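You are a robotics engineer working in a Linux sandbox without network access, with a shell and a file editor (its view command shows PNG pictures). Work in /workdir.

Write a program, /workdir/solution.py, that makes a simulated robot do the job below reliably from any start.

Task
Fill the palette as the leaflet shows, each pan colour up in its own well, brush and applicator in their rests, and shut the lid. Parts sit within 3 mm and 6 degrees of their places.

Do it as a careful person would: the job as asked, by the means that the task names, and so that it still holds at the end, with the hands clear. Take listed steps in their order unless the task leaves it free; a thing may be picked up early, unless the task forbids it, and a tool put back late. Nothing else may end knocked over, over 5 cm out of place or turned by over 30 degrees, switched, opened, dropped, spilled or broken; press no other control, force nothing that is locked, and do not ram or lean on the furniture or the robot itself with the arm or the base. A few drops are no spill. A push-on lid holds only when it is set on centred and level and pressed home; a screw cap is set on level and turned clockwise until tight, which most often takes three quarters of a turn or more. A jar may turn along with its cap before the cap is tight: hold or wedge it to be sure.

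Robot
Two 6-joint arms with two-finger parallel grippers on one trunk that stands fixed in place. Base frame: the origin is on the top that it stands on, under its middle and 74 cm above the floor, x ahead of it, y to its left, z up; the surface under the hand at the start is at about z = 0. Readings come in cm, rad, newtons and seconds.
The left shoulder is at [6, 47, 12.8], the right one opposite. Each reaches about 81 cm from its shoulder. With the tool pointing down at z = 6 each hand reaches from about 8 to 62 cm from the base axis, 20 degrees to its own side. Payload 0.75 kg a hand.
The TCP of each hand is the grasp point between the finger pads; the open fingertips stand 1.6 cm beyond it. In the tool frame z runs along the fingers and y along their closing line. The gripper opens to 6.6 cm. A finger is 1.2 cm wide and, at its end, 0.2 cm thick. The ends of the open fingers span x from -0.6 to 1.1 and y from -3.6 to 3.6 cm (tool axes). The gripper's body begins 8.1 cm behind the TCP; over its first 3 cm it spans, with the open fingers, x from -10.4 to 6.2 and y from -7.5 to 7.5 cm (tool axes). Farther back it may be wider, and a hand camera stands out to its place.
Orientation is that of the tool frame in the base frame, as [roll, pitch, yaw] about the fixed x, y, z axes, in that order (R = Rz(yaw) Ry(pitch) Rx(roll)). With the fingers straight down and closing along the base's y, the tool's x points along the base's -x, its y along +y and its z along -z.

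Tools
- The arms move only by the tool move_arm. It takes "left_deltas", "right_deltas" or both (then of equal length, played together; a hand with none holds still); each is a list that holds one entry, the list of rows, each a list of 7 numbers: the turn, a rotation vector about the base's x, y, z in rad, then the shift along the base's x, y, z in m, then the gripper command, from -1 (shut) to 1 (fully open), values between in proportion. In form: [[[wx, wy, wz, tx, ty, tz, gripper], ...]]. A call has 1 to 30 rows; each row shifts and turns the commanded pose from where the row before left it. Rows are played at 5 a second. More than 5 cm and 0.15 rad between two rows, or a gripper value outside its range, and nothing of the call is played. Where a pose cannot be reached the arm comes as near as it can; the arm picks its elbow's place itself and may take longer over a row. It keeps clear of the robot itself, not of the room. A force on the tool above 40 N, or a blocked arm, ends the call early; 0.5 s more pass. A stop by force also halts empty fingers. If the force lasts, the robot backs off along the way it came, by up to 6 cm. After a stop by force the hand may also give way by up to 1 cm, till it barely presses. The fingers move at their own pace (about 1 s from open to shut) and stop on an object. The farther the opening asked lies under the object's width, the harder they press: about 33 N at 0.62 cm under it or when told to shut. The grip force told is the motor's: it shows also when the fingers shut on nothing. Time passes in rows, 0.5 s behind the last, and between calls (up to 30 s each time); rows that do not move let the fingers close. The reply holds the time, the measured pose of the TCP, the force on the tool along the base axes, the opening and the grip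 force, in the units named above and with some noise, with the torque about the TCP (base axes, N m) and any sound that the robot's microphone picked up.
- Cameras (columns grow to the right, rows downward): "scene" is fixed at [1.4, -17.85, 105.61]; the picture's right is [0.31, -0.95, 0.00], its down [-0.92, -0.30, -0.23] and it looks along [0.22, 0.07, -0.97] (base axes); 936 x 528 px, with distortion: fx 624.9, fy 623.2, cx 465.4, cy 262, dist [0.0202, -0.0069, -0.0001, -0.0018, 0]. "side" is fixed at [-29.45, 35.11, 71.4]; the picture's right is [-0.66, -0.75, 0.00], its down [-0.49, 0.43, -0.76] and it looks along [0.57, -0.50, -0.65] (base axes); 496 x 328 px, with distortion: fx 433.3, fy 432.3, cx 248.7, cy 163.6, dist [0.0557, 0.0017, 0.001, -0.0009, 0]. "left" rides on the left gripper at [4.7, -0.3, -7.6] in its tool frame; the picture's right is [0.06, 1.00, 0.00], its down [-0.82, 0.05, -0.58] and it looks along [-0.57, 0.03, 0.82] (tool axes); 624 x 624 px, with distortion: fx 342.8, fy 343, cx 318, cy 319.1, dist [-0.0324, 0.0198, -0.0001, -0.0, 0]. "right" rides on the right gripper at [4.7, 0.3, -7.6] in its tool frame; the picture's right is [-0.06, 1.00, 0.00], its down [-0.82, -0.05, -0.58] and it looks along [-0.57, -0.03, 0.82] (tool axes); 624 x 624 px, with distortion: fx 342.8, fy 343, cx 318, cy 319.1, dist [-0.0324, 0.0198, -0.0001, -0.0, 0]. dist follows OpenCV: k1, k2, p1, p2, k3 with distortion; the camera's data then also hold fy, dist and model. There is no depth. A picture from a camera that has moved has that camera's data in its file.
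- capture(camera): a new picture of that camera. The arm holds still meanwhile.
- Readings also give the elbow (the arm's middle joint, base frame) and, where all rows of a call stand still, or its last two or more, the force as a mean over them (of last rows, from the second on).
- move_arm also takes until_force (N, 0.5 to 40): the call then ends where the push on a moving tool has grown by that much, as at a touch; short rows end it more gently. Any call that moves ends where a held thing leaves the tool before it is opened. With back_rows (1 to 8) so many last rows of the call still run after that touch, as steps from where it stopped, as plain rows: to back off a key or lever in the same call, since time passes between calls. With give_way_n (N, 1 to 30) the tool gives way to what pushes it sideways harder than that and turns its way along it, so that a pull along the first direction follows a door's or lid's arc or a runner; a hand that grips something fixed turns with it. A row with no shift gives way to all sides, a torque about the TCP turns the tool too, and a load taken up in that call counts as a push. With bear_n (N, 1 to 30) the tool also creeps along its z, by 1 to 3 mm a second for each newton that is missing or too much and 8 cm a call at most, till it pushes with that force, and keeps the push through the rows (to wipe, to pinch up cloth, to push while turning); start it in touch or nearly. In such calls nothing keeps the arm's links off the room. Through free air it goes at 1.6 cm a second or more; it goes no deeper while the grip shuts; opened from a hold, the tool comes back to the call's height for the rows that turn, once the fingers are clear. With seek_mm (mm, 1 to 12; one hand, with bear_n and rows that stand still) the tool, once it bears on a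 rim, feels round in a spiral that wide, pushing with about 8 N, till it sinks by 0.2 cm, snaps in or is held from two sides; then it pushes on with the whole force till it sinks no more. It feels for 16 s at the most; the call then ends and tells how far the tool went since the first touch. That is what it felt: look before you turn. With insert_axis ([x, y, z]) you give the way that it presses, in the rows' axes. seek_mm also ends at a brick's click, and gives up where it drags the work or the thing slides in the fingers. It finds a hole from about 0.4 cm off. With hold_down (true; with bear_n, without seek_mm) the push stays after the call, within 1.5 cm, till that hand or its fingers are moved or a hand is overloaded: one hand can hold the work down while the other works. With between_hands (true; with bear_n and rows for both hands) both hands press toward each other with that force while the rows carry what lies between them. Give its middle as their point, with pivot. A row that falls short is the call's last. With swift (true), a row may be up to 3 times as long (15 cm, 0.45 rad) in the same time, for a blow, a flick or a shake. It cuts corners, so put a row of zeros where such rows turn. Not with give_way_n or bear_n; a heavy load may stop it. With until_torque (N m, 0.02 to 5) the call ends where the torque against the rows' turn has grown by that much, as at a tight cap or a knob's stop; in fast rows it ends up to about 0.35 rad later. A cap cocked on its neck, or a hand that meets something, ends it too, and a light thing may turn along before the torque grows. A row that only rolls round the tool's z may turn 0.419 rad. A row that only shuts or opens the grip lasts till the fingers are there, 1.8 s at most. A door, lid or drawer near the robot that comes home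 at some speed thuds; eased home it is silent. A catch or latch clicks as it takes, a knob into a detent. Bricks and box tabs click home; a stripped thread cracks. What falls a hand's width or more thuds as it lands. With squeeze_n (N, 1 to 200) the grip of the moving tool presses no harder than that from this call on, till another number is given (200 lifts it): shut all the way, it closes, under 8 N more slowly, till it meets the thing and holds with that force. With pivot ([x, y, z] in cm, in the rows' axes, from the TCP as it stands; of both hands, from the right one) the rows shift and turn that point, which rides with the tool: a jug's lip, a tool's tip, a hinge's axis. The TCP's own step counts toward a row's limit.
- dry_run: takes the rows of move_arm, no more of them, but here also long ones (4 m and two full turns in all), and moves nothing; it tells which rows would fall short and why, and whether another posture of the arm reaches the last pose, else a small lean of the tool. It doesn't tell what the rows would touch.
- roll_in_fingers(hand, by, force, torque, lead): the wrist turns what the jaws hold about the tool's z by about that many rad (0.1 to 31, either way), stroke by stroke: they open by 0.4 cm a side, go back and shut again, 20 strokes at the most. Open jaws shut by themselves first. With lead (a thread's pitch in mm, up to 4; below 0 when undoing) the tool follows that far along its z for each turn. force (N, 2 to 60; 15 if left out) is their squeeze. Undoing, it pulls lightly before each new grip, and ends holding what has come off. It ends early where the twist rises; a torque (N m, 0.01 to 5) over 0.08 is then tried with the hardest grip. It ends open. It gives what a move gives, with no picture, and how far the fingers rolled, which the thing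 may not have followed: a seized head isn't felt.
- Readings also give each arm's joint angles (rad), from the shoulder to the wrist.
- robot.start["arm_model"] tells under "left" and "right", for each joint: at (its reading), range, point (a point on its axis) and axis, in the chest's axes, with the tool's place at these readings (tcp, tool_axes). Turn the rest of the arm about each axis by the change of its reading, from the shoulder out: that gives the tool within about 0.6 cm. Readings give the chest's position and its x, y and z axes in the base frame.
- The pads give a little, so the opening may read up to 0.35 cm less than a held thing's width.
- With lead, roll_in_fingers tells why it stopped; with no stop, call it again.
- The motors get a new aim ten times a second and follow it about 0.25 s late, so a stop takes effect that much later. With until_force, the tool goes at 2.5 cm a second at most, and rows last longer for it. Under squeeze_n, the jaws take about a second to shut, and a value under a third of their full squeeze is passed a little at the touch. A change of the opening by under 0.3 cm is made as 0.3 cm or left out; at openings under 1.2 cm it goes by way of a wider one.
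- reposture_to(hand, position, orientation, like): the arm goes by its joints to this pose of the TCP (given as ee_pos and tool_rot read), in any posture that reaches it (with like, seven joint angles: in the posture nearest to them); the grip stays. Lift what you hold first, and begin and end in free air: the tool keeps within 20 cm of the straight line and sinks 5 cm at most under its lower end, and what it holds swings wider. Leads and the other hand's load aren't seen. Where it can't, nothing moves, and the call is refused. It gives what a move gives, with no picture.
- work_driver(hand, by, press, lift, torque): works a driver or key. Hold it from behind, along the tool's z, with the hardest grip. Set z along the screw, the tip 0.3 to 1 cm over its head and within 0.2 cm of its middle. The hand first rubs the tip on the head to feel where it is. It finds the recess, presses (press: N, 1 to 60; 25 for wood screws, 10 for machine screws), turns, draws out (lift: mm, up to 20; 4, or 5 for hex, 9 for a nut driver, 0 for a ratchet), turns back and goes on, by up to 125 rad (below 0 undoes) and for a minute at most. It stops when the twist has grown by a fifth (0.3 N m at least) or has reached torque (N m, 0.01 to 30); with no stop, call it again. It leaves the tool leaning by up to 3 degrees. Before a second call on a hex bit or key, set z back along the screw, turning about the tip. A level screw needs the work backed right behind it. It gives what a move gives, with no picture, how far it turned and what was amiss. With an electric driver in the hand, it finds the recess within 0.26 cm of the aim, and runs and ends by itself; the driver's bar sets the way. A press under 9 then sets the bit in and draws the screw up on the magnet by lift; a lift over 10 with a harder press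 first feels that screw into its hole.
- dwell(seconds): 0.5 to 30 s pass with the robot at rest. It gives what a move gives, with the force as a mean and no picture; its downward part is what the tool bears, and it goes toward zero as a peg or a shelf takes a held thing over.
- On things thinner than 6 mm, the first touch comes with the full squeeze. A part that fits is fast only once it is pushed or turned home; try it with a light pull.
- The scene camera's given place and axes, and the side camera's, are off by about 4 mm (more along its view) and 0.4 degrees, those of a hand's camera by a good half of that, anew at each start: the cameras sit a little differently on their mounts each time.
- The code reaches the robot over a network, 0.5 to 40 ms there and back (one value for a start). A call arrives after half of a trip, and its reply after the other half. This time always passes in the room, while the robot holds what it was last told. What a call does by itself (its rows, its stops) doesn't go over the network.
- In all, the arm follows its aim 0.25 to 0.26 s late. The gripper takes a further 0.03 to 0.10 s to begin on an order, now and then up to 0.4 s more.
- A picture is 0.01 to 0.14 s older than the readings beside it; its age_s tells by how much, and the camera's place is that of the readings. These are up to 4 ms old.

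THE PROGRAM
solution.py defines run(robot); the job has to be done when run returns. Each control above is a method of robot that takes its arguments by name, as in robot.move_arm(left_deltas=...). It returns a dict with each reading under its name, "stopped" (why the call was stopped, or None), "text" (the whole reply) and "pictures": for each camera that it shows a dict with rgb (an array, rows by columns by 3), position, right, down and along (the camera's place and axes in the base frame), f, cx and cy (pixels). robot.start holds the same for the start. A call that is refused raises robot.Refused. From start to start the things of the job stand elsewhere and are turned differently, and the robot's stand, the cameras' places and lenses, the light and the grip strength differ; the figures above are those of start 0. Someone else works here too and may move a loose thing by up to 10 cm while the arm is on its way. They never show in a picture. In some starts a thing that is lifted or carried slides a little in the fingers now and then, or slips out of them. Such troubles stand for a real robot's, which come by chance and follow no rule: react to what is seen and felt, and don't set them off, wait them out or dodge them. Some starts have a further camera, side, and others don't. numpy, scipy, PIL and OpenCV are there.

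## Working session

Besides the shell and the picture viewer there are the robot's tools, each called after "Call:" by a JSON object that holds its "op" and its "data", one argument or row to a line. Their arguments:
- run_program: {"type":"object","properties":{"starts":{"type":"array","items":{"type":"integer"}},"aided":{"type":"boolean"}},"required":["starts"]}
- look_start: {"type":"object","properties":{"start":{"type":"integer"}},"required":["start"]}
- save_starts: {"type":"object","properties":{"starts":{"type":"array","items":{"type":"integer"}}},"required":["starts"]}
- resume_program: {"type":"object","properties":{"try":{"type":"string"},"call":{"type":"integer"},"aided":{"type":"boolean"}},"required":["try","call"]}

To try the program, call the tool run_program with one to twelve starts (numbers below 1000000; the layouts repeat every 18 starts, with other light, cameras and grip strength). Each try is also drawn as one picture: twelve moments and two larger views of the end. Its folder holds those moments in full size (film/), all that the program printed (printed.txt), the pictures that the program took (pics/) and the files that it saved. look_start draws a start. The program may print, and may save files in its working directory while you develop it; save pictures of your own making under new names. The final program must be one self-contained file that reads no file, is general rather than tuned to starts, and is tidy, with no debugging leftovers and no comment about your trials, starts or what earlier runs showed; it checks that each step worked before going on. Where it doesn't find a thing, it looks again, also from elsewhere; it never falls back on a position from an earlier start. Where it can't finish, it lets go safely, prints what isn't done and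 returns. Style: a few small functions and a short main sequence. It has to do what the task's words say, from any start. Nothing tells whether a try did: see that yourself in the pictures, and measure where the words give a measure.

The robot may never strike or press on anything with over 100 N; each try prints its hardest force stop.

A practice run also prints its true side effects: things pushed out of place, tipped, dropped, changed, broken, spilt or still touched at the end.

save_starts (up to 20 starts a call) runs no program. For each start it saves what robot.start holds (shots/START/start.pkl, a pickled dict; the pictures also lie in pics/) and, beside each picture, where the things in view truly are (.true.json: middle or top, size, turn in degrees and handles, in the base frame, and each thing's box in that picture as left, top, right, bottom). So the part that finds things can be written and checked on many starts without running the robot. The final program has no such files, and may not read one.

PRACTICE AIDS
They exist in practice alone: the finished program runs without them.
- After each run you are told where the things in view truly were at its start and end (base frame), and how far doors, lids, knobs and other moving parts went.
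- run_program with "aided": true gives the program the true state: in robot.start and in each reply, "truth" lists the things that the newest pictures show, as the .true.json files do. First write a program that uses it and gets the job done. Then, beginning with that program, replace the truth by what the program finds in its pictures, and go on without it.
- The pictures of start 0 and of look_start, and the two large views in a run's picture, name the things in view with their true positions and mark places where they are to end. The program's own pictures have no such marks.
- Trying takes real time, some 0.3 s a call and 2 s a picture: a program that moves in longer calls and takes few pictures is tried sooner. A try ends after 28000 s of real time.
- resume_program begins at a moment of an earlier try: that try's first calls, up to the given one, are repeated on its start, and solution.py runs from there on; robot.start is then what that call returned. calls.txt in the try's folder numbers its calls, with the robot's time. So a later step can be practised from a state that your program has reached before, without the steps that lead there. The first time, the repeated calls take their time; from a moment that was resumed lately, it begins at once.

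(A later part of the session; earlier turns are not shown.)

View /tmp/m0.png

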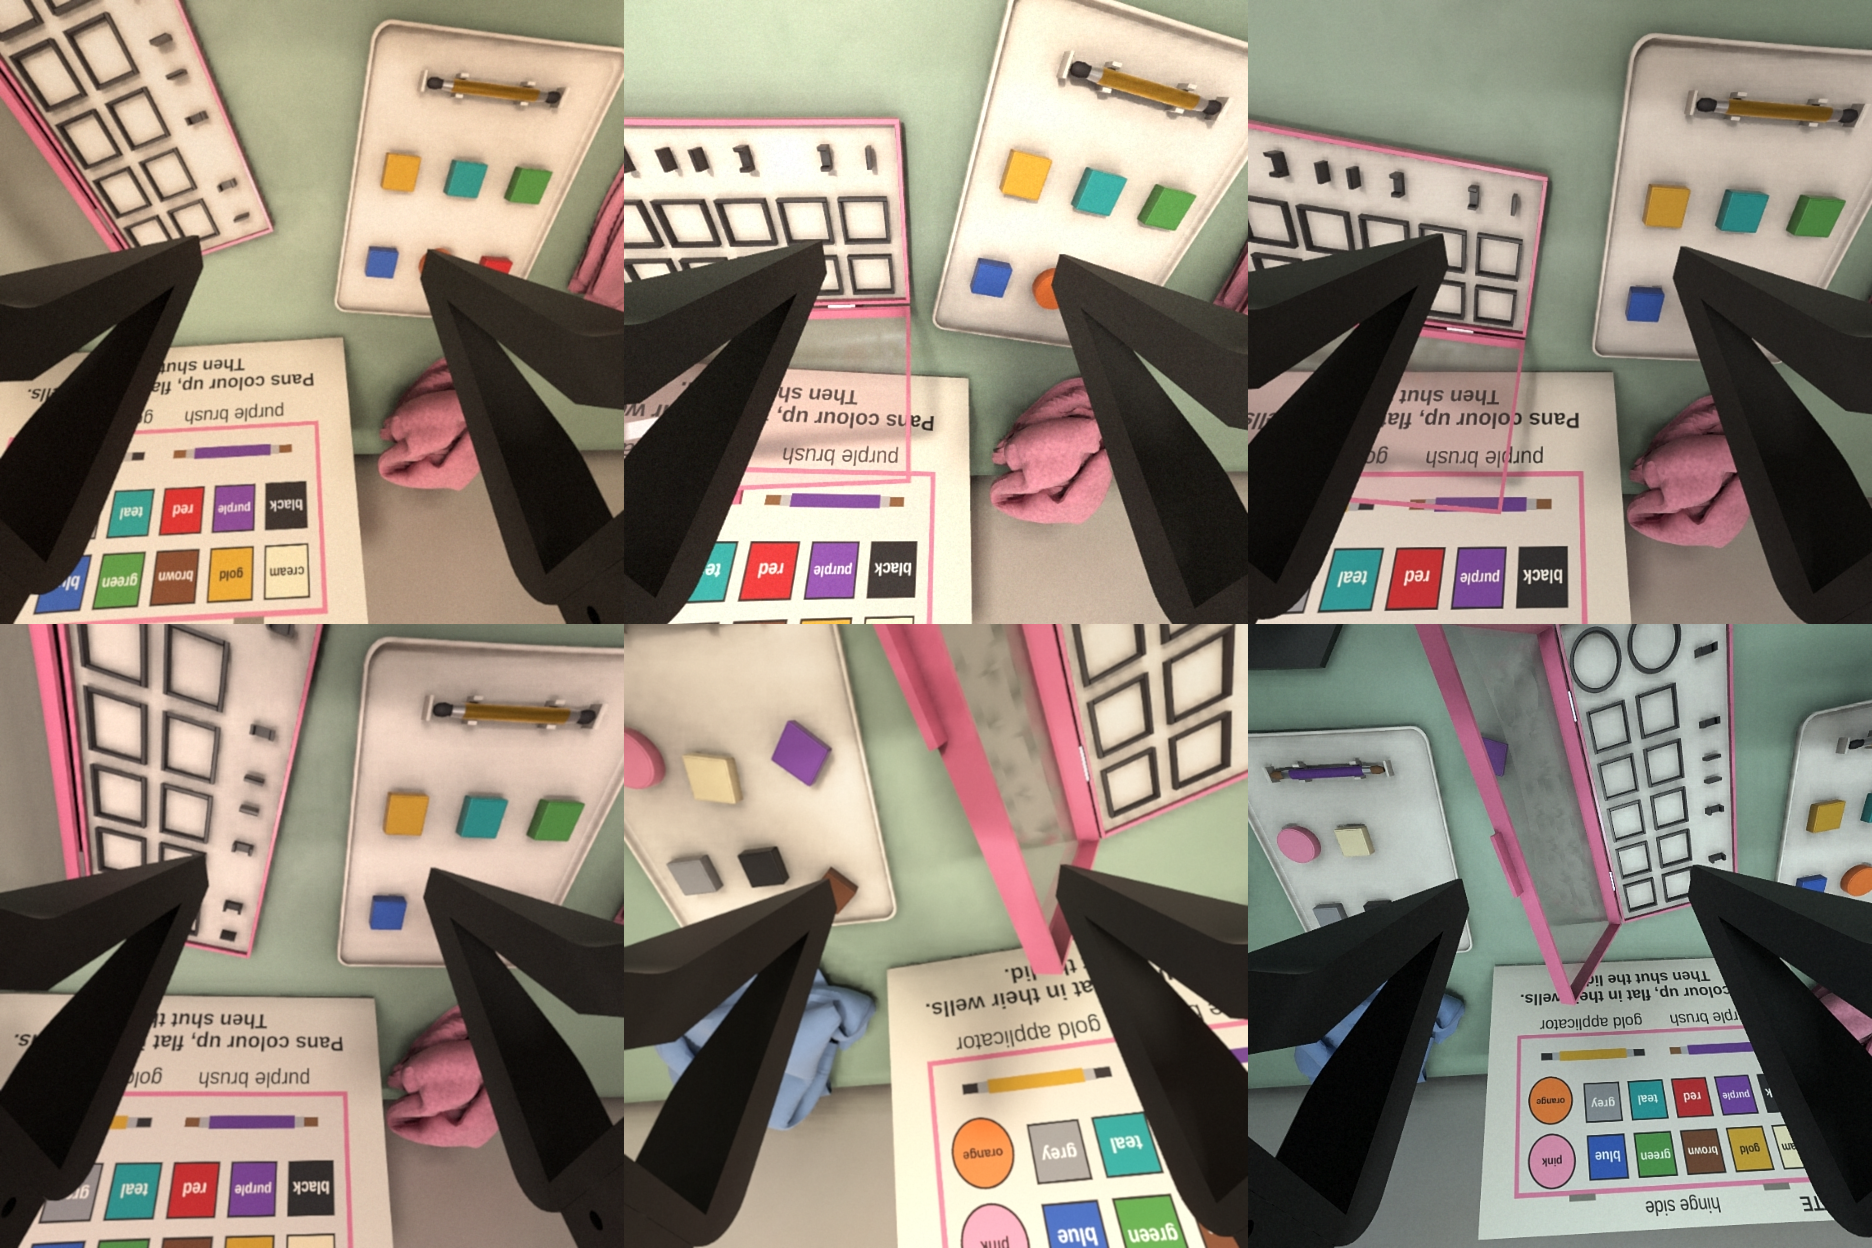

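```bash
mkdir -p /workdir/dev; cd /workdir; cat > dev/base.py <<'EOF'
import time, pickle
import numpy as np, cv2
from scipy.spatial.transform import Rotation as Rot
np.set_printoptions(precision=2, suppress=True, linewidth=200)
DOWN = np.diag([-1., 1., -1.])
def rz(a): return Rot.from_euler('z', a, degrees=True).as_matrix()
def ry(a): return Rot.from_euler('y', a, degrees=True).as_matrix()
def rx(a): return Rot.from_euler('x', a, degrees=True).as_matrix()
class R_:
    def __init__(s, robot):
        s.robot = robot; s.last = robot.start; s.log = []
        s.cmd = {h: s.pose(h) for h in ('left', 'right')}
        s.grip = {'left': 1., 'right': 1.}
    def pose(s, h):
        return np.array(s.last[h + '_ee_pos']), Rot.from_euler('xyz', s.last[h + '_tool_rot']).as_matrix()
    def go(s, h, p, R, g=None, step=3., hold=0, **kw):
        p0, R0 = s.cmd[h]; p = np.array(p, float)
        if g is not None: s.grip[h] = g
        w = Rot.from_matrix(R @ R0.T).as_rotvec(); d = p - p0
        n = int(max(1, np.ceil(np.linalg.norm(d) / step), np.ceil(np.linalg.norm(w) / .13)))
        rows = [list(w / n) + list(d / n / 100) + [s.grip[h]]] * n + [[0.] * 6 + [s.grip[h]]] * hold
        t = time.time()
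        for i in range(0, len(rows), 30):
            s.last = s.robot.move_arm(**{h + '_deltas': [rows[i:i + 30]]}, **kw)
        s.cmd[h] = (p, R)
        pm, Rm = s.pose(h)
        print(h, 'cmd', p, 'err', pm - p, 'rot', np.degrees(Rot.from_matrix(Rm @ R.T).as_rotvec()), 'F', s.last[h + '_wrist_force'], 'gap', s.last[h+'_finger_gap'], s.last['stopped'], 't', s.last['time_s'], 'real %.1f' % (time.time() - t), list(s.last.get('pictures', {})))
    def snap(s, cam, tag=''):
        t = time.time()
        r = s.robot.capture(camera=cam)
        rec = {k: v for k, v in r.items() if k != 'pictures'}
        rec['pic'] = dict(r['pictures'][cam]); rec['cam'] = cam; rec['tag'] = tag
        rec['last'] = {k: v for k, v in s.last.items() if k != 'pictures'}
        s.log.append(rec)
        print('snap', len(s.log) - 1, cam, tag, 'real %.1f' % (time.time() - t))
        return r
    def save(s, name='log.pkl'):
        pickle.dump(s.log, open(name, 'wb'))
EOF
cat dev/base.py > solution.py; cat >> solution.py <<'EOF'
def run(robot):
    r = R_(robot)
    print([m for m in dir(robot) if not m.startswith('_')])
    r.go('left', [35, 3, 30], DOWN)
    print(r.last['text'])
    r.go('left', [30, 40, 28], DOWN)
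    r.go('right', [25, -62, 28], DOWN)
    c = r.snap('scene'); print(list(c), c['text'])
    for p, yaw in [([33, -12, 22], 0), ([33, -12, 14], 0), ([38, -12, 10], 0), ([28, -12, 10], 0), ([20, -12, 10], 0), ([20, -12, 6], 0), ([27, -10, 6], 0), ([27, -10, 18], 0), ([27, -10, 18], -90), ([27, -10, 10], -90), ([20, -10, 8], -90),([35, -10, 8], -90), ([27, -8, 20], -90), ([27, -12, 20], 90), ([27, -14, 12], 90), ([20, -14, 8], 90)]:
        r.go('right', p, rz(yaw) @ DOWN, hold=2)
        r.snap('right')
    r.go('right', [20, -10, 10], DOWN, hold=2)
    for i in range(8):
        r.go('right', [20 + .1 * (i + 1), -10, 10], DOWN)
    for i in range(8):
        r.go('right', [20.8, -10 + .1 * (i + 1), 10], DOWN)
    for i in range(8):
        r.go('right', [20.8, -9.2 - .1 * (i + 1), 10], DOWN)
    for g in (0.5, 0, -.5, -1):
        r.go('right', [20.8, -10, 10], DOWN, g=g, hold=3)
        r.snap('right')
    r.snap('side'); r.snap('scene')
    r.save()
EOF
```

```text
(no output)
```

Call:
{"op": "run_program", "data": {
  "starts": [1],
  "aided": true
}}

```text
start 1: the program ran to its end; ended at 71 s after 71 calls; force stops 0; side effects: none; picture: runs/003_start1/film.png
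truly, at the start (base frame, cm): cream colour palette middle [26.4, -16.6, 1.2], turned -175.0 degrees; square colour pan middle [32.7, -41.6, 1.1], turned -45.0 degrees; square colour pan middle [30.9, 8.4, 1.1], turned -90.0 degrees; square colour pan middle [40.0, -38.3, 1.1], turned -90.0 degrees; square colour pan middle [30.7, 20.8, 1.1], turned -90.0 degrees; square colour pan middle [39.9, 8.5, 1.1], turned -90.0 degrees; square colour pan middle [40.0, -44.5, 1.1], turned -90.0 degrees; square colour pan middle [27.8, -36.9, 1.1], turned -89.0 degrees; square colour pan middle [39.7, 20.9, 1.1], turned -90.0 degrees; square colour pan middle [30.8, 14.6, 1.1], turned -90.0 degrees; square colour pan middle [40.0, -50.7, 1.1], turned -90.0 degrees; round blusher pan middle [31.0, -50.7, 1.1], turned -90.0 degrees; round blusher pan middle [39.8, 14.7, 1.1], turned -90.0 degrees; lip brush middle [24.1, -44.5, 1.4], turned -90.0 degrees; sponge applicator middle [23.9, 14.6, 1.4], turned -90.0 degrees; palette lid middle [27.4, -28.8, 7.7], turned to 118.7 degrees (shut 0.0, open 120.0)
truly, at the end (base frame, cm): cream colour palette middle [26.4, -16.6, 1.2], turned -175.0 degrees; square colour pan middle [32.7, -41.6, 1.1], turned -45.0 degrees; square colour pan middle [30.9, 8.4, 1.1], turned -90.0 degrees; square colour pan middle [40.0, -38.3, 1.1], turned -90.0 degrees; square colour pan middle [30.7, 20.8, 1.1], turned -90.0 degrees; square colour pan middle [39.9, 8.5, 1.1], turned -90.0 degrees; square colour pan middle [40.0, -44.5, 1.1], turned -90.0 degrees; square colour pan middle [27.8, -36.9, 1.1], turned -89.0 degrees; square colour pan middle [39.7, 20.9, 1.1], turned -90.0 degrees; square colour pan middle [30.8, 14.6, 1.1], turned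 -90.0 degrees; square colour pan middle [40.0, -50.7, 1.1], turned -90.0 degrees; round blusher pan middle [31.0, -50.7, 1.1], turned -90.0 degrees; round blusher pan middle [39.8, 14.7, 1.1], turned -90.0 degrees; lip brush middle [24.1, -44.5, 1.4], turned -90.0 degrees; sponge applicator middle [23.9, 14.6, 1.4], turned -90.0 degrees; palette lid middle [27.4, -28.8, 7.7], turned to 118.7 degrees (shut 0.0, open 120.0)
truly, parts that move: palette lid turns from 0 (shut) to 120 (open) degrees: 118.7 at the start, 118.7 to 118.7 on the way, 118.7 at the end
32] F [-2.3, -5.0, -1.4] gap 6.6 None t 53.6 real 0.5 []
right cmd [20.8 -9.7 10. ] err [-0.19 -0.44 -0.21] rot [-0.61 -0.4   0.32] F [-1.6, -4.5, -0.3] gap 6.6 None t 54.4 real 0.6 []
right cmd [20.8 -9.6 10. ] err [-0.17 -0.49 -0.21] rot [-0.61 -0.4   0.32] F [-2.7, -5.6, -1.0] gap 6.6 None t 55.1 real 0.5 []
right cmd [20.8 -9.5 10. ] err [-0.14 -0.53 -0.23] rot [-0.72 -0.4   0.32] F [-2.9, -5.2, -0.4] gap 6.6 None t 55.9 real 0.6 []
right cmd [20.8 -9.4 10. ] err [-0.1  -0.53 -0.34] rot [-0.78 -0.29  0.32] F [-1.4, -5.5, -1.5] gap 6.6 None t 56.6 real 0.5 []
right cmd [20.8 -9.3 10. ] err [-0.06 -0.51 -0.26] rot [-0.72 -0.4   0.32] F [-2.2, -5.9, -0.2] gap 6.6 None t 57.4 real 0.9 []
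right cmd [20.8 -9.2 10. ] err [-0.05 -0.56 -0.27] rot [-0.72 -0.4   0.32] F [-1.7, -5.1, -1.1] gap 6.6 None t 58.1 real 0.4 []
right cmd [20.8 -9.3 10. ] err [-0.06 -0.48 -0.26] rot [-0.78 -0.29  0.32] F [-1.9, -4.7, -1.6] gap 6.6 None t 58.9 real 0.4 []
right cmd [20.8 -9.4 10. ] err [-0.06 -0.37 -0.25] rot [-0.72 -0.29  0.32] F [-1.9, -2.4, -0.9] gap 6.6 None t 59.6 real 0.4 []
right cmd [20.8 -9.5 10. ] err [-0.06 -0.27 -0.25] rot [-0.72 -0.29  0.32] F [-0.4, -0.1, 0.4] gap 6.6 None t 60.4 real 0.4 []
right cmd [20.8 -9.6 10. ] err [-0.06 -0.17 -0.25] rot [-0.72 -0.29  0.32] F [0.0, 0.6, -0.7] gap 6.6 None t 61.1 real 0.5 []
right cmd [20.8 -9.7 10. ] err [-0.08 -0.17 -0.39] rot [-0.78 -0.29  0.32] F [1.7, 5.1, 1.4] gap 6.6 None t 61.9 real 0.6 []
right cmd [20.8 -9.8 10. ] err [-0.14 -0.21 -0.53] rot [-1.01 -0.23  0.32] F [1.7, 5.5, 0.3] gap 6.6 None t 62.6 real 0.9 []
right cmd [20.8 -9.9 10. ] err [-0.16 -0.16 -0.56] rot [-1.01 -0.23  0.32] F [1.4, 6.1, -1.0] gap 6.6 None t 63.4 real 0.4 []
right cmd [ 20.8 -10.   10. ] err [-0.15 -0.05 -0.59] rot [-1.01 -0.23  0.32] F [2.0, 6.7, -0.9] gap 6.6 None t 64.1 real 0.5 []
right cmd [ 20.8 -10.   10. ] err [-0.21 -0.14 -0.61] rot [-1.01 -0.23  0.32] F [1.9, 6.2, 0.3] gap 4.99 None t 65.7 real 1.1 []
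snap 17 right  real 0.8
right cmd [ 20.8 -10.   10. ] err [-0.16 -0.28 -0.57] rot [-1.29 -0.29  0.37] F [-0.4, 0.9, -0.4] gap 3.29 None t 67.2 real 0.9 []
snap 18 right  real 1.2
right cmd [ 20.8 -10.   10. ] err [-0.15 -0.27 -0.56] rot [-1.18 -0.29  0.32] F [1.4, 3.9, -0.3] gap 1.71 None t 69.0 real 1.0 []
snap 19 right  real 0.8
right cmd [ 20.8 -10.   10. ] err [-0.15 -0.27 -0.55] rot [-1.24 -0.4   0.32] F [1.9, 4.4, 0.7] gap 0.0 None t 70.7 real 0.9 []
snap 20 right  real 0.8
snap 21 side  real 0.4
snap 22 scene  real 0.9
```

```bash
cd /workdir; ls runs/003_start1; head -c 9000 runs/003_start1/printed.txt
```

```text
calls.txt
film
film.png
log.pkl
pics
printed.txt
solution.py
['Refused', 'start']
left cmd [35.  3. 30.] err [-6.12 -3.56 -8.22] rot [ 1.12  0.51 -0.5 ] F [-2.0, 3.4, -0.8] gap 6.6 None t 0.8 real 0.6 []
time_s: 0.8
left_ee_pos: [28.88, -0.56, 21.78]
left_tool_rot: [3.122, -0.009, 3.133]
left_wrist_force: [-2.0, 3.4, -0.8]
left_wrist_torque: [-0.08, 0.0, 0.06]
left_finger_gap: 6.6
left_finger_force: 0.1
left_joint angles: [1.122, 0.85, 0.0, 0.25, 0.0, 2.063, 1.112]
left_elbow: [17.51, 23.1, 28.09]
left hand out of reach, approached as far as the arm can: row 1 (row 1: the arm is stretched; short by 1.9 cm and 0.0 rad)
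right_ee_pos: [32.55, -33.46, 30.48]
right_tool_rot: [-3.131, -0.014, -3.14]
right_wrist_force: [-0.8, -0.1, -0.2]
right_wrist_torque: [0.05, 0.0, 0.02]
right_finger_gap: 6.6
right_finger_force: 0.0
right_joint angles: [0.473, -0.164, 0.0, 1.496, -0.002, 1.827, 0.471]
right_elbow: [6.9, -46.49, 43.42]
left joints allow a turn about the tool's z of: [4.014, -1.92]
chest position: [0.01, 0.01, 12.8]
chest axes: [[1.0, 0.0, 0.0], [0.0, 1.0, 0.0], [0.0, 0.0, 1.0]]
left cmd [30. 40. 28.] err [-5.53 -3.21 -7.27] rot [-0.02  0.4  -0.32] F [2.7, -2.5, 1.8] gap 6.6 None t 4.0 real 2.6 []
right cmd [ 25. -62.  28.] err [-0.24  0.16  0.11] rot [ 1.24  0.17 -0.04] F [-1.1, 3.3, -3.1] gap 6.6 None t 6.7 real 1.9 []
snap 0 scene  real 1.3
['stopped', 'text', 'taken', 'truth', 'pictures'] taken
right cmd [ 33. -12.  22.] err [-0.03 -0.48 -0.54] rot [-0.49 -0.    0.21] F [-4.3, -6.5, -2.4] gap 6.6 None t 11.1 real 3.5 []
snap 1 right  real 0.9
right cmd [ 33. -12.  14.] err [ 0.07 -0.22 -0.12] rot [ 0.09 -0.52  0.03] F [0.6, 0.6, 2.5] gap 6.6 None t 12.7 real 1.1 []
snap 2 right  real 1.1
right cmd [ 38. -12.  10.] err [-0.53 -0.13 -0.19] rot [-0.61  0.12 -0.09] F [-4.6, -5.2, -1.0] gap 6.6 None t 14.3 real 1.1 []
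snap 3 right  real 0.8
right cmd [ 28. -12.  10.] err [ 0.03 -0.31 -0.63] rot [-1.01  0.11  0.09] F [4.2, 6.2, -0.8] gap 6.6 None t 16.1 real 1.0 []
snap 4 right  real 0.7
right cmd [ 20. -12.  10.] err [ 0.21 -0.31 -0.42] rot [-1.01 -0.17  0.09] F [2.8, 6.2, -0.8] gap 6.6 None t 17.7 real 1.1 []
snap 5 right  real 1.1
right cmd [ 20. -12.   6.] err [ 0.16 -0.45  0.26] rot [ 0.03 -0.69 -0.03] F [0.6, -0.4, 2.5] gap 6.6 None t 19.1 real 0.8 []
snap 6 right  real 0.8
right cmd [ 27. -10.   6.] err [-0.18 -0.45 -0.26] rot [-0.61 -0.29  0.03] F [-3.4, -5.7, 0.6] gap 6.6 None t 20.7 real 1.5 []
snap 7 right  real 0.8
right cmd [ 27. -10.  18.] err [-0.22 -0.47 -1.33] rot [-1.81  0.29 -0.2 ] F [0.6, -0.4, -2.8] gap 6.6 None t 22.5 real 1.2 []
snap 8 right  real 0.8
right cmd [ 27. -10.  18.] err [-0.12 -0.36 -0.17] rot [-2.12  0.2   0.24] F [-2.5, -5.1, -2.5] gap 6.6 None t 26.1 real 2.7 []
snap 9 right  real 2.0
right cmd [ 27. -10.  10.] err [ 0.   -0.17  0.07] rot [-1.37 -0.09  0.3 ] F [1.8, 0.3, 2.7] gap 6.6 None t 27.7 real 1.1 []
snap 10 right  real 1.0
right cmd [ 20. -10.   8.] err [-0.07 -0.32 -0.56] rot [-2.52  0.2   0.24] F [2.5, 5.0, -0.7] gap 6.6 None t 29.4 real 1.1 []
snap 11 right  real 0.8
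right cmd [ 35. -10.   8.] err [-0.48 -0.06 -0.16] rot [-1.89  0.49 -0.11] F [-3.9, -5.0, -0.7] gap 6.6 None t 31.4 real 1.6 []
snap 12 right  real 1.2
right cmd [27. -8. 20.] err [-0.23 -0.19 -1.11] rot [-3.21  0.77  0.16] F [0.3, -0.5, -3.5] gap 6.6 None t 33.4 real 1.3 []
snap 13 right  real 1.0
right cmd [ 27. -12.  20.] err [-0.15  0.2  -0.64] rot [-0.69  1.3  -0.19] F [1.3, 3.6, -0.3] gap 6.6 None t 39.4 real 4.6 []
snap 14 right  real 1.1
right cmd [ 27. -14.  12.] err [-0.48  0.02 -0.36] rot [-0.51  1.18 -0.19] F [1.7, 5.2, 0.3] gap 6.6 None t 41.0 real 1.3 []
snap 15 right  real 0.8
right cmd [ 20. -14.   8.] err [-0.15 -0.52 -0.24] rot [-0.52  1.07 -0.02] F [2.9, 4.6, -0.2] gap 6.6 None t 42.6 real 1.4 []
snap 16 right  real 0.7
right cmd [ 20. -10.  10.] err [ 0.07 -0.63 -0.21] rot [-0.61 -0.4   0.32] F [-1.8, -5.8, -1.1] gap 6.6 None t 46.1 real 2.4 []
right cmd [ 20.1 -10.   10. ] err [-0.03 -0.61 -0.2 ] rot [-0.61 -0.4   0.32] F [-1.2, -4.3, -0.7] gap 6.6 None t 46.9 real 0.9 []
right cmd [ 20.2 -10.   10. ] err [-0.13 -0.6  -0.22] rot [-0.61 -0.4   0.32] F [-1.3, -4.4, 0.0] gap 6.6 None t 47.6 real 0.6 []
right cmd [ 20.3 -10.   10. ] err [-0.2  -0.55 -0.19] rot [-0.61 -0.4   0.32] F [-1.9, -5.8, -1.0] gap 6.6 None t 48.4 real 0.5 []
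right cmd [ 20.4 -10.   10. ] err [-0.28 -0.46 -0.18] rot [-0.61 -0.4   0.32] F [-1.6, -4.7, -1.4] gap 6.6 None t 49.1 real 0.4 []
right cmd [ 20.5 -10.   10. ] err [-0.38 -0.46 -0.17] rot [-0.61 -0.4   0.32] F [-1.7, -5.0, -0.8] gap 6.6 None t 49.9 real 0.4 []
right cmd [ 20.6 -10.   10. ] err [-0.44 -0.46 -0.17] rot [-0.61 -0.4   0.43] F [-2.6, -3.8, 0.2] gap 6.6 None t 50.6 real 0.4 []
right cmd [ 20.7 -10.   10. ] err [-0.39 -0.52 -0.25] rot [-0.72 -0.4   0.32] F [-2.2, -4.6, -1.1] gap 6.6 None t 51.4 real 0.6 []
right cmd [ 20.8 -10.   10. ] err [-0.39 -0.44 -0.22] rot [-0.61 -0.4   0.32] F [-2.7, -5.4, -1.1] gap 6.6 None t 52.1 real 0.9 []
right cmd [20.8 -9.9 10. ] err [-0.27 -0.45 -0.22] rot [-0.61 -0.4   0.32] F [-1.5, -4.0, -1.3] gap 6.6 None t 52.9 real 0.5 []
right cmd [20.8 -9.8 10. ] err [-0.2  -0.43 -0.2 ] rot [-0.61 -0.4   0.32] F [-2.3, -5.0, -1.4] gap 6.6 None t 53.6 real 0.5 []
right cmd [20.8 -9.7 10. ] err [-0.19 -0.44 -0.21] rot [-0.61 -0.4   0.32] F [-1.6, -4.5, -0.3] gap 6.6 None t 54.4 real 0.6 []
right cmd [20.8 -9.6 10. ] err [-0.17 -0.49 -0.21] rot [-0.61 -0.4   0.32] F [-2.7, -5.6, -1.0] gap 6.6 None t 55.1 real 0.5 []
right cmd [20.8 -9.5 10. ] err [-0.14 -0.53 -0.23] rot [-0.72 -0.4   0.32] F [-2.9, -5.2, -0.4] gap 6.6 None t 55.9 real 0.6 []
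right cmd [20.8 -9.4 10. ] err [-0.1  -0.53 -0.34] rot [-0.78 -0.29  0.32] F [-1.4, -5.5, -1.5] gap 6.6 None t 56.6 real 0.5 []
right cmd [20.8 -9.3 10. ] err [-0.06 -0.51 -0.26] rot [-0.72 -0.4   0.32] F [-2.2, -5.9, -0.2] gap 6.6 None t 57.4 real 0.9 []
right cmd [20.8 -9.2 10. ] err [-0.05 -0.56 -0.27] rot [-0.72 -0.4   0.32] F [-1.7, -5.1, -1.1] gap 6.6 None t 58.1 real 0.4 []
right cmd [20.8 -9.3 10. ] err [-0.06 -0.48 -0.26] rot [-0.78 -0.29  0.32] F [-1.9, -4.7, -1.6] gap 6.6 None t 58.9 real 0.4 []
right cmd [20.8 -9.4 10. ] err [-0.06 -0.37 -0.25] rot [-0.72 -0.29  0.32] F [-1.9, -2.4, -0.9] gap 6.6 None t 59.6 real 0.4 []
right cmd [20.8 -9.5 10. ] err [-0.06 -0.27 -0.25] rot [-0.72 -0.29  0.32] F [-0.4, -0.1, 0.4] gap 6.6 None t 60.4 real 0.4 []
right cmd [20.8 -9.6 10. ] err [-0.06 -0.17 -0.25] rot [-0.72 -0.29  0.32] F [0.0, 0.6, -0.7] gap 6.6 None t 61.1 real 0.5 []
right cmd [20.8 -9.7 10. ] err [-0.08 -0.17 -0.39] rot [-0.78 -0.29  0.32] F [1.7, 5.1, 1.4] gap 6.6 None t 61.9 real 0.6 []
right cmd [20.8 -9.8 10. ] err [-0.14 -0.21 -0.53] rot [-1.01 -0.23  0.32] F [1.7, 5.5, 0.3] gap 6.6 None t 62.6 real 0.9 []
right cmd [20.8 -9.9 10. ] err [-0.16 -0.16 -0.56] rot [-1.01 -0.23  0.32] F [1.4, 6.1, -1.0] gap 6.6 None t 63.4 real 0.4 []
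right cmd [ 20.8 -10.   10. ] err [-0.15 -0.05 -0.59] rot [-1.01 -0.23  0.32] F [2.0, 6.7, -0.9] gap 6.6 None t 64.1 real 0.5 []
right cmd [ 20.8 -10.   10. ] err [-0.21 -0.14 -0.61] rot [-1.01 -0.23  0.32] F [1.9, 6.2, 0.3] gap 4.99 None t 65.7 real 1.1 []
snap 17 right  real 0.8
right cmd [ 20.8 -10.   10. ] err [-0.16 -0.28 -0.57] rot [-1.29 -0.29  0.37] F [-0.4, 0.9, -0.4] gap 3.29 None t 67.2 real 0.9 []
snap 18 right  real 1.2
right cmd [ 20.8 -10.   10. ] err [-0.15 -0.27 -0.56] rot [-1.18 -0.29  0.32] F [1.4, 3.9, -0.3] gap 1.71 None t 69.0 real 1.0 []
snap 19 right  real 0.8
right cmd [ 20.8 -10.   10. ] err [-0.15 -0.27 -0.55] rot [-1.24 -0.4   0.32] F [1.9, 4.4, 0.7] gap 0.0 None t 70.7 real 0.9 []
snap 20 right  real 0.8
snap 21 side  real 0.4
snap 22 scene  real 0.9
```

```bash
cd /workdir; cat > dev/mont.py <<'EOF'
import sys,pickle,numpy as np,cv2
def mont(ims,cols=3,out='/tmp/m0.png',scale=1.0,labels=None):
    h=max(i.shape[0] for i in ims); w=max(i.shape[1] for i in ims)
    rows=(len(ims)+cols-1)//cols
    M=np.zeros((rows*h,cols*w,3),np.uint8)
    for k,i in enumerate(ims):
        i=np.ascontiguousarray(i)
        if labels: cv2.putText(i,str(labels[k]),(5,20),0,0.6,(255,0,0),2)
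        M[k//cols*h:k//cols*h+i.shape[0],k%cols*w:k%cols*w+i.shape[1]]=i
    if scale!=1: M=cv2.resize(M,None,fx=scale,fy=scale,interpolation=cv2.INTER_AREA if scale<1 else cv2.INTER_CUBIC)
    cv2.imwrite(out,M[:,:,::-1])
if __name__=='__main__':
    L=pickle.load(open(sys.argv[1],'rb'))
    idx=[int(a) for a in sys.argv[2].split(',')]
    mont([L[i]['pic']['rgb'].copy() for i in idx],cols=int(sys.argv[3]) if len(sys.argv)>3 else 3,labels=idx,scale=float(sys.argv[4]) if len(sys.argv)>4 else 1)
EOF
python3 dev/mont.py runs/003_start1/log.pkl 2,6,7,11,16,20; ls runs/003_start1/pics | head
```

```text
000_left.json
000_left.png
000_right.json
000_right.png
000_scene.json
000_scene.png
000_side.json
000_side.png
005_scene.json
005_scene.png
```

View /tmp/m0.png

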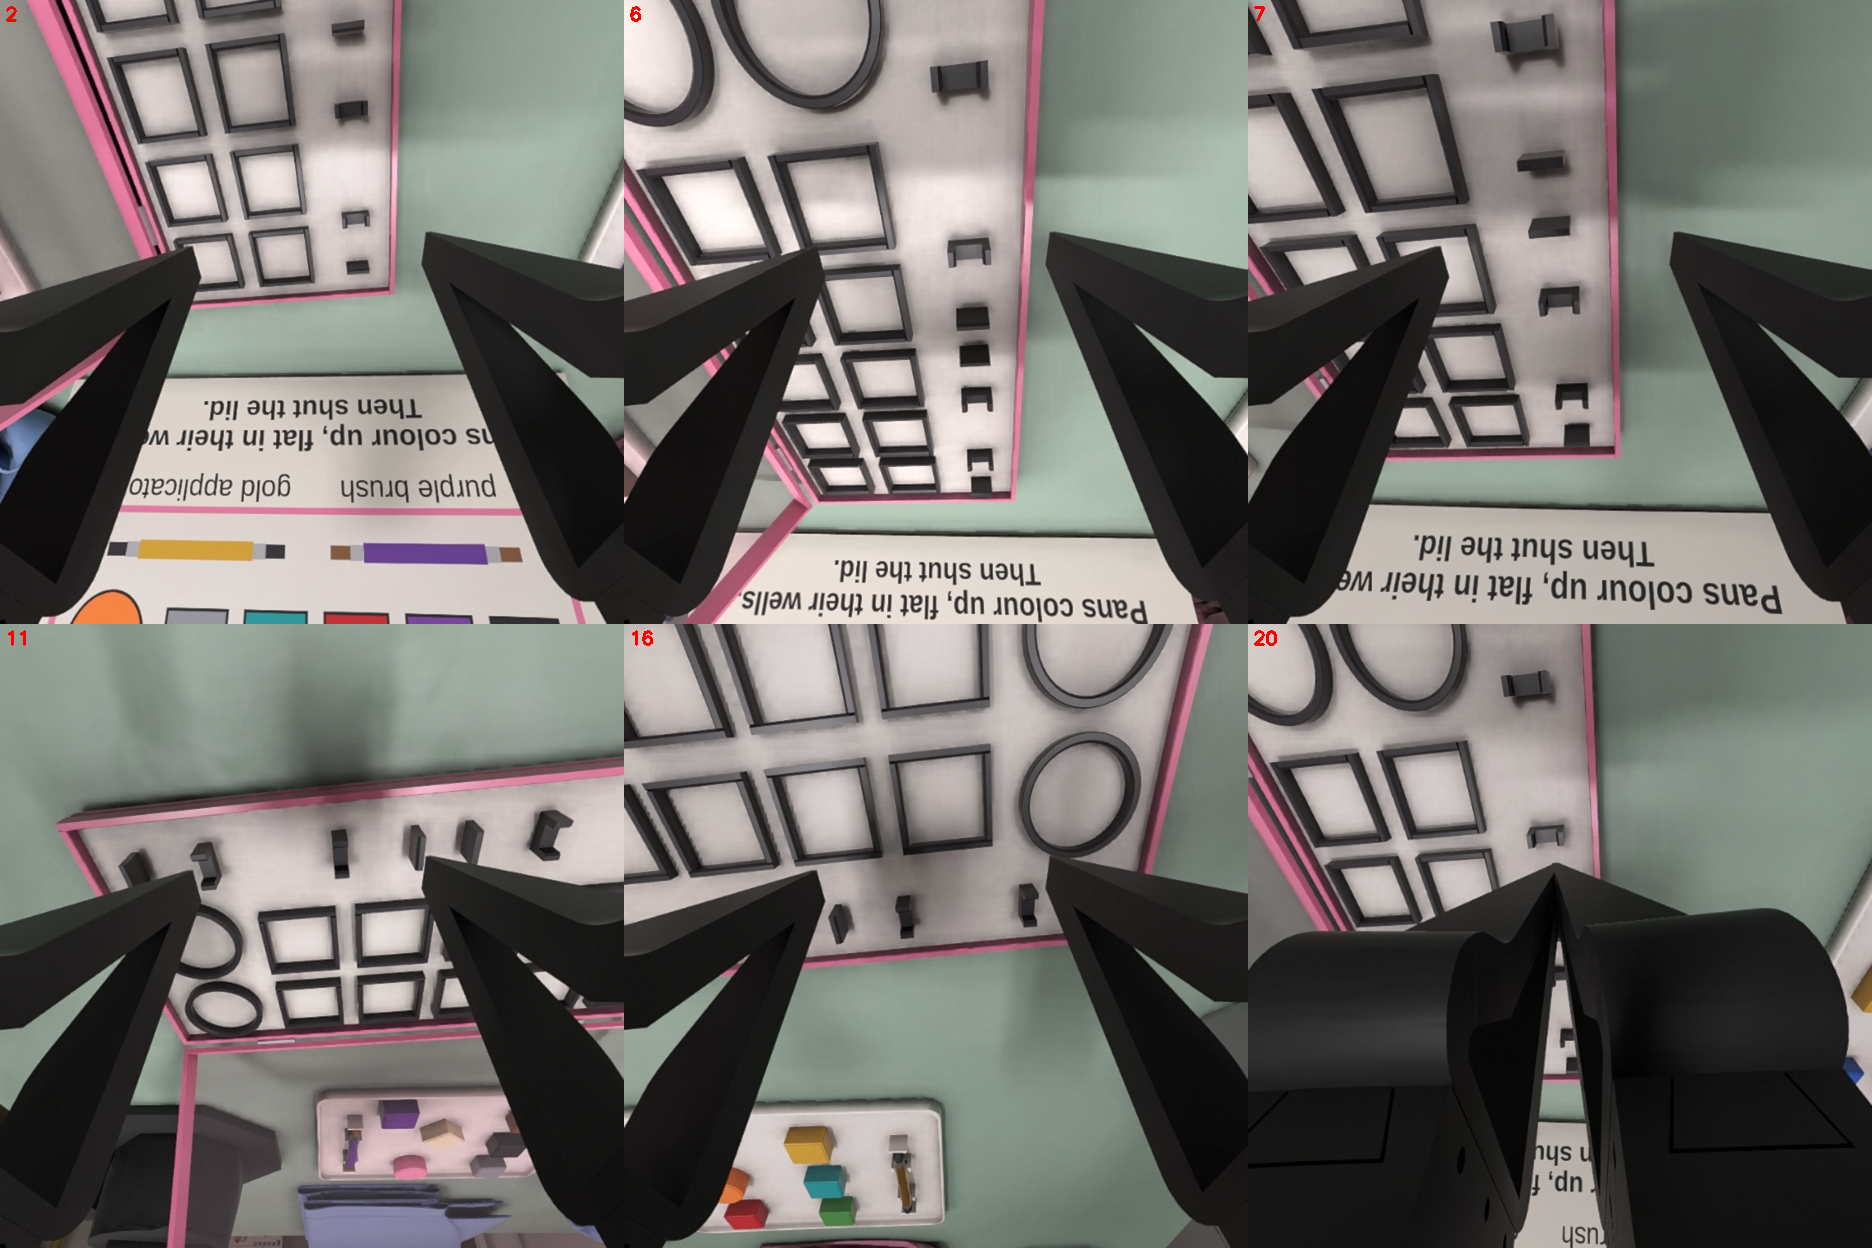

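```bash
cd /workdir; cat > dev/cam.py <<'EOF'
import numpy as np, cv2
from scipy.spatial.transform import Rotation as Rot
def rz(a): return Rot.from_euler('z', a, degrees=True).as_matrix()
def T_(R,p):
    T=np.eye(4); T[:3,:3]=R; T[:3,3]=p; return T
def camT(pic):
    R=np.array([pic['right'],pic['down'],pic['along']]).T
    U,_,V=np.linalg.svd(R)
    return T_(U@V,pic['position'])
def proj(pic,T,P):
    # T: camera pose in the frame of P
    Q=(P-T[:3,3])@T[:3,:3]
    z=np.maximum(Q[...,2],0.5)
    x=Q[...,0]/z; y=Q[...,1]/z
    k1,k2,p1,p2,k3=pic['dist']
    r2=np.minimum(x*x+y*y,2.5); s=1+k1*r2+k2*r2*r2
    xd=x*s+2*p1*x*y+p2*(r2+2*x*x); yd=y*s+p1*(r2+2*y*y)+2*p2*x*y
    return np.stack([pic['f']*xd+pic['cx'],pic['fy']*yd+pic['cy']],-1)
def rect(pic,T,x0,x1,y0,y1,z,res):
    xs=np.arange(x0,x1,1/res); ys=np.arange(y1,y0,-1/res)
    X,Y=np.meshgrid(xs,ys)
    uv=proj(pic,T,np.stack([X,Y,np.full_like(X,z)],-1)).astype(np.float32)
    return cv2.remap(pic['rgb'],uv[...,0],uv[...,1],cv2.INTER_CUBIC)
EOF
cd dev; python3 -c "
from cam import *
import pickle
L=pickle.load(open('../runs/003_start1/log.pkl','rb'))
P=T_(rz(-175),[26.4,-16.6,0])
pic=L[0]['pic']
im=rect(pic,np.linalg.inv(P)@camT(pic),-17,17,-9,9,1.2,40)
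for x in range(-16,17,2): cv2.line(im,((x+17)*40,0),((x+17)*40,12),(255,0,0)); cv2.putText(im,str(x),((x+17)*40,25),0,.5,(255,0,0))
cv2.imwrite('/tmp/m0.png',im[:,:,::-1])
from mont import mont
mont([cv2.resize(L[6]['pic']['rgb'][40:340,140:440],None,fx=3,fy=3,interpolation=cv2.INTER_CUBIC),cv2.resize(L[11]['pic']['rgb'][120:420,300:600],None,fx=3,fy=3,interpolation=cv2.INTER_CUBIC)],2,'/tmp/m1.png')
"
```

```text
(no output)
```

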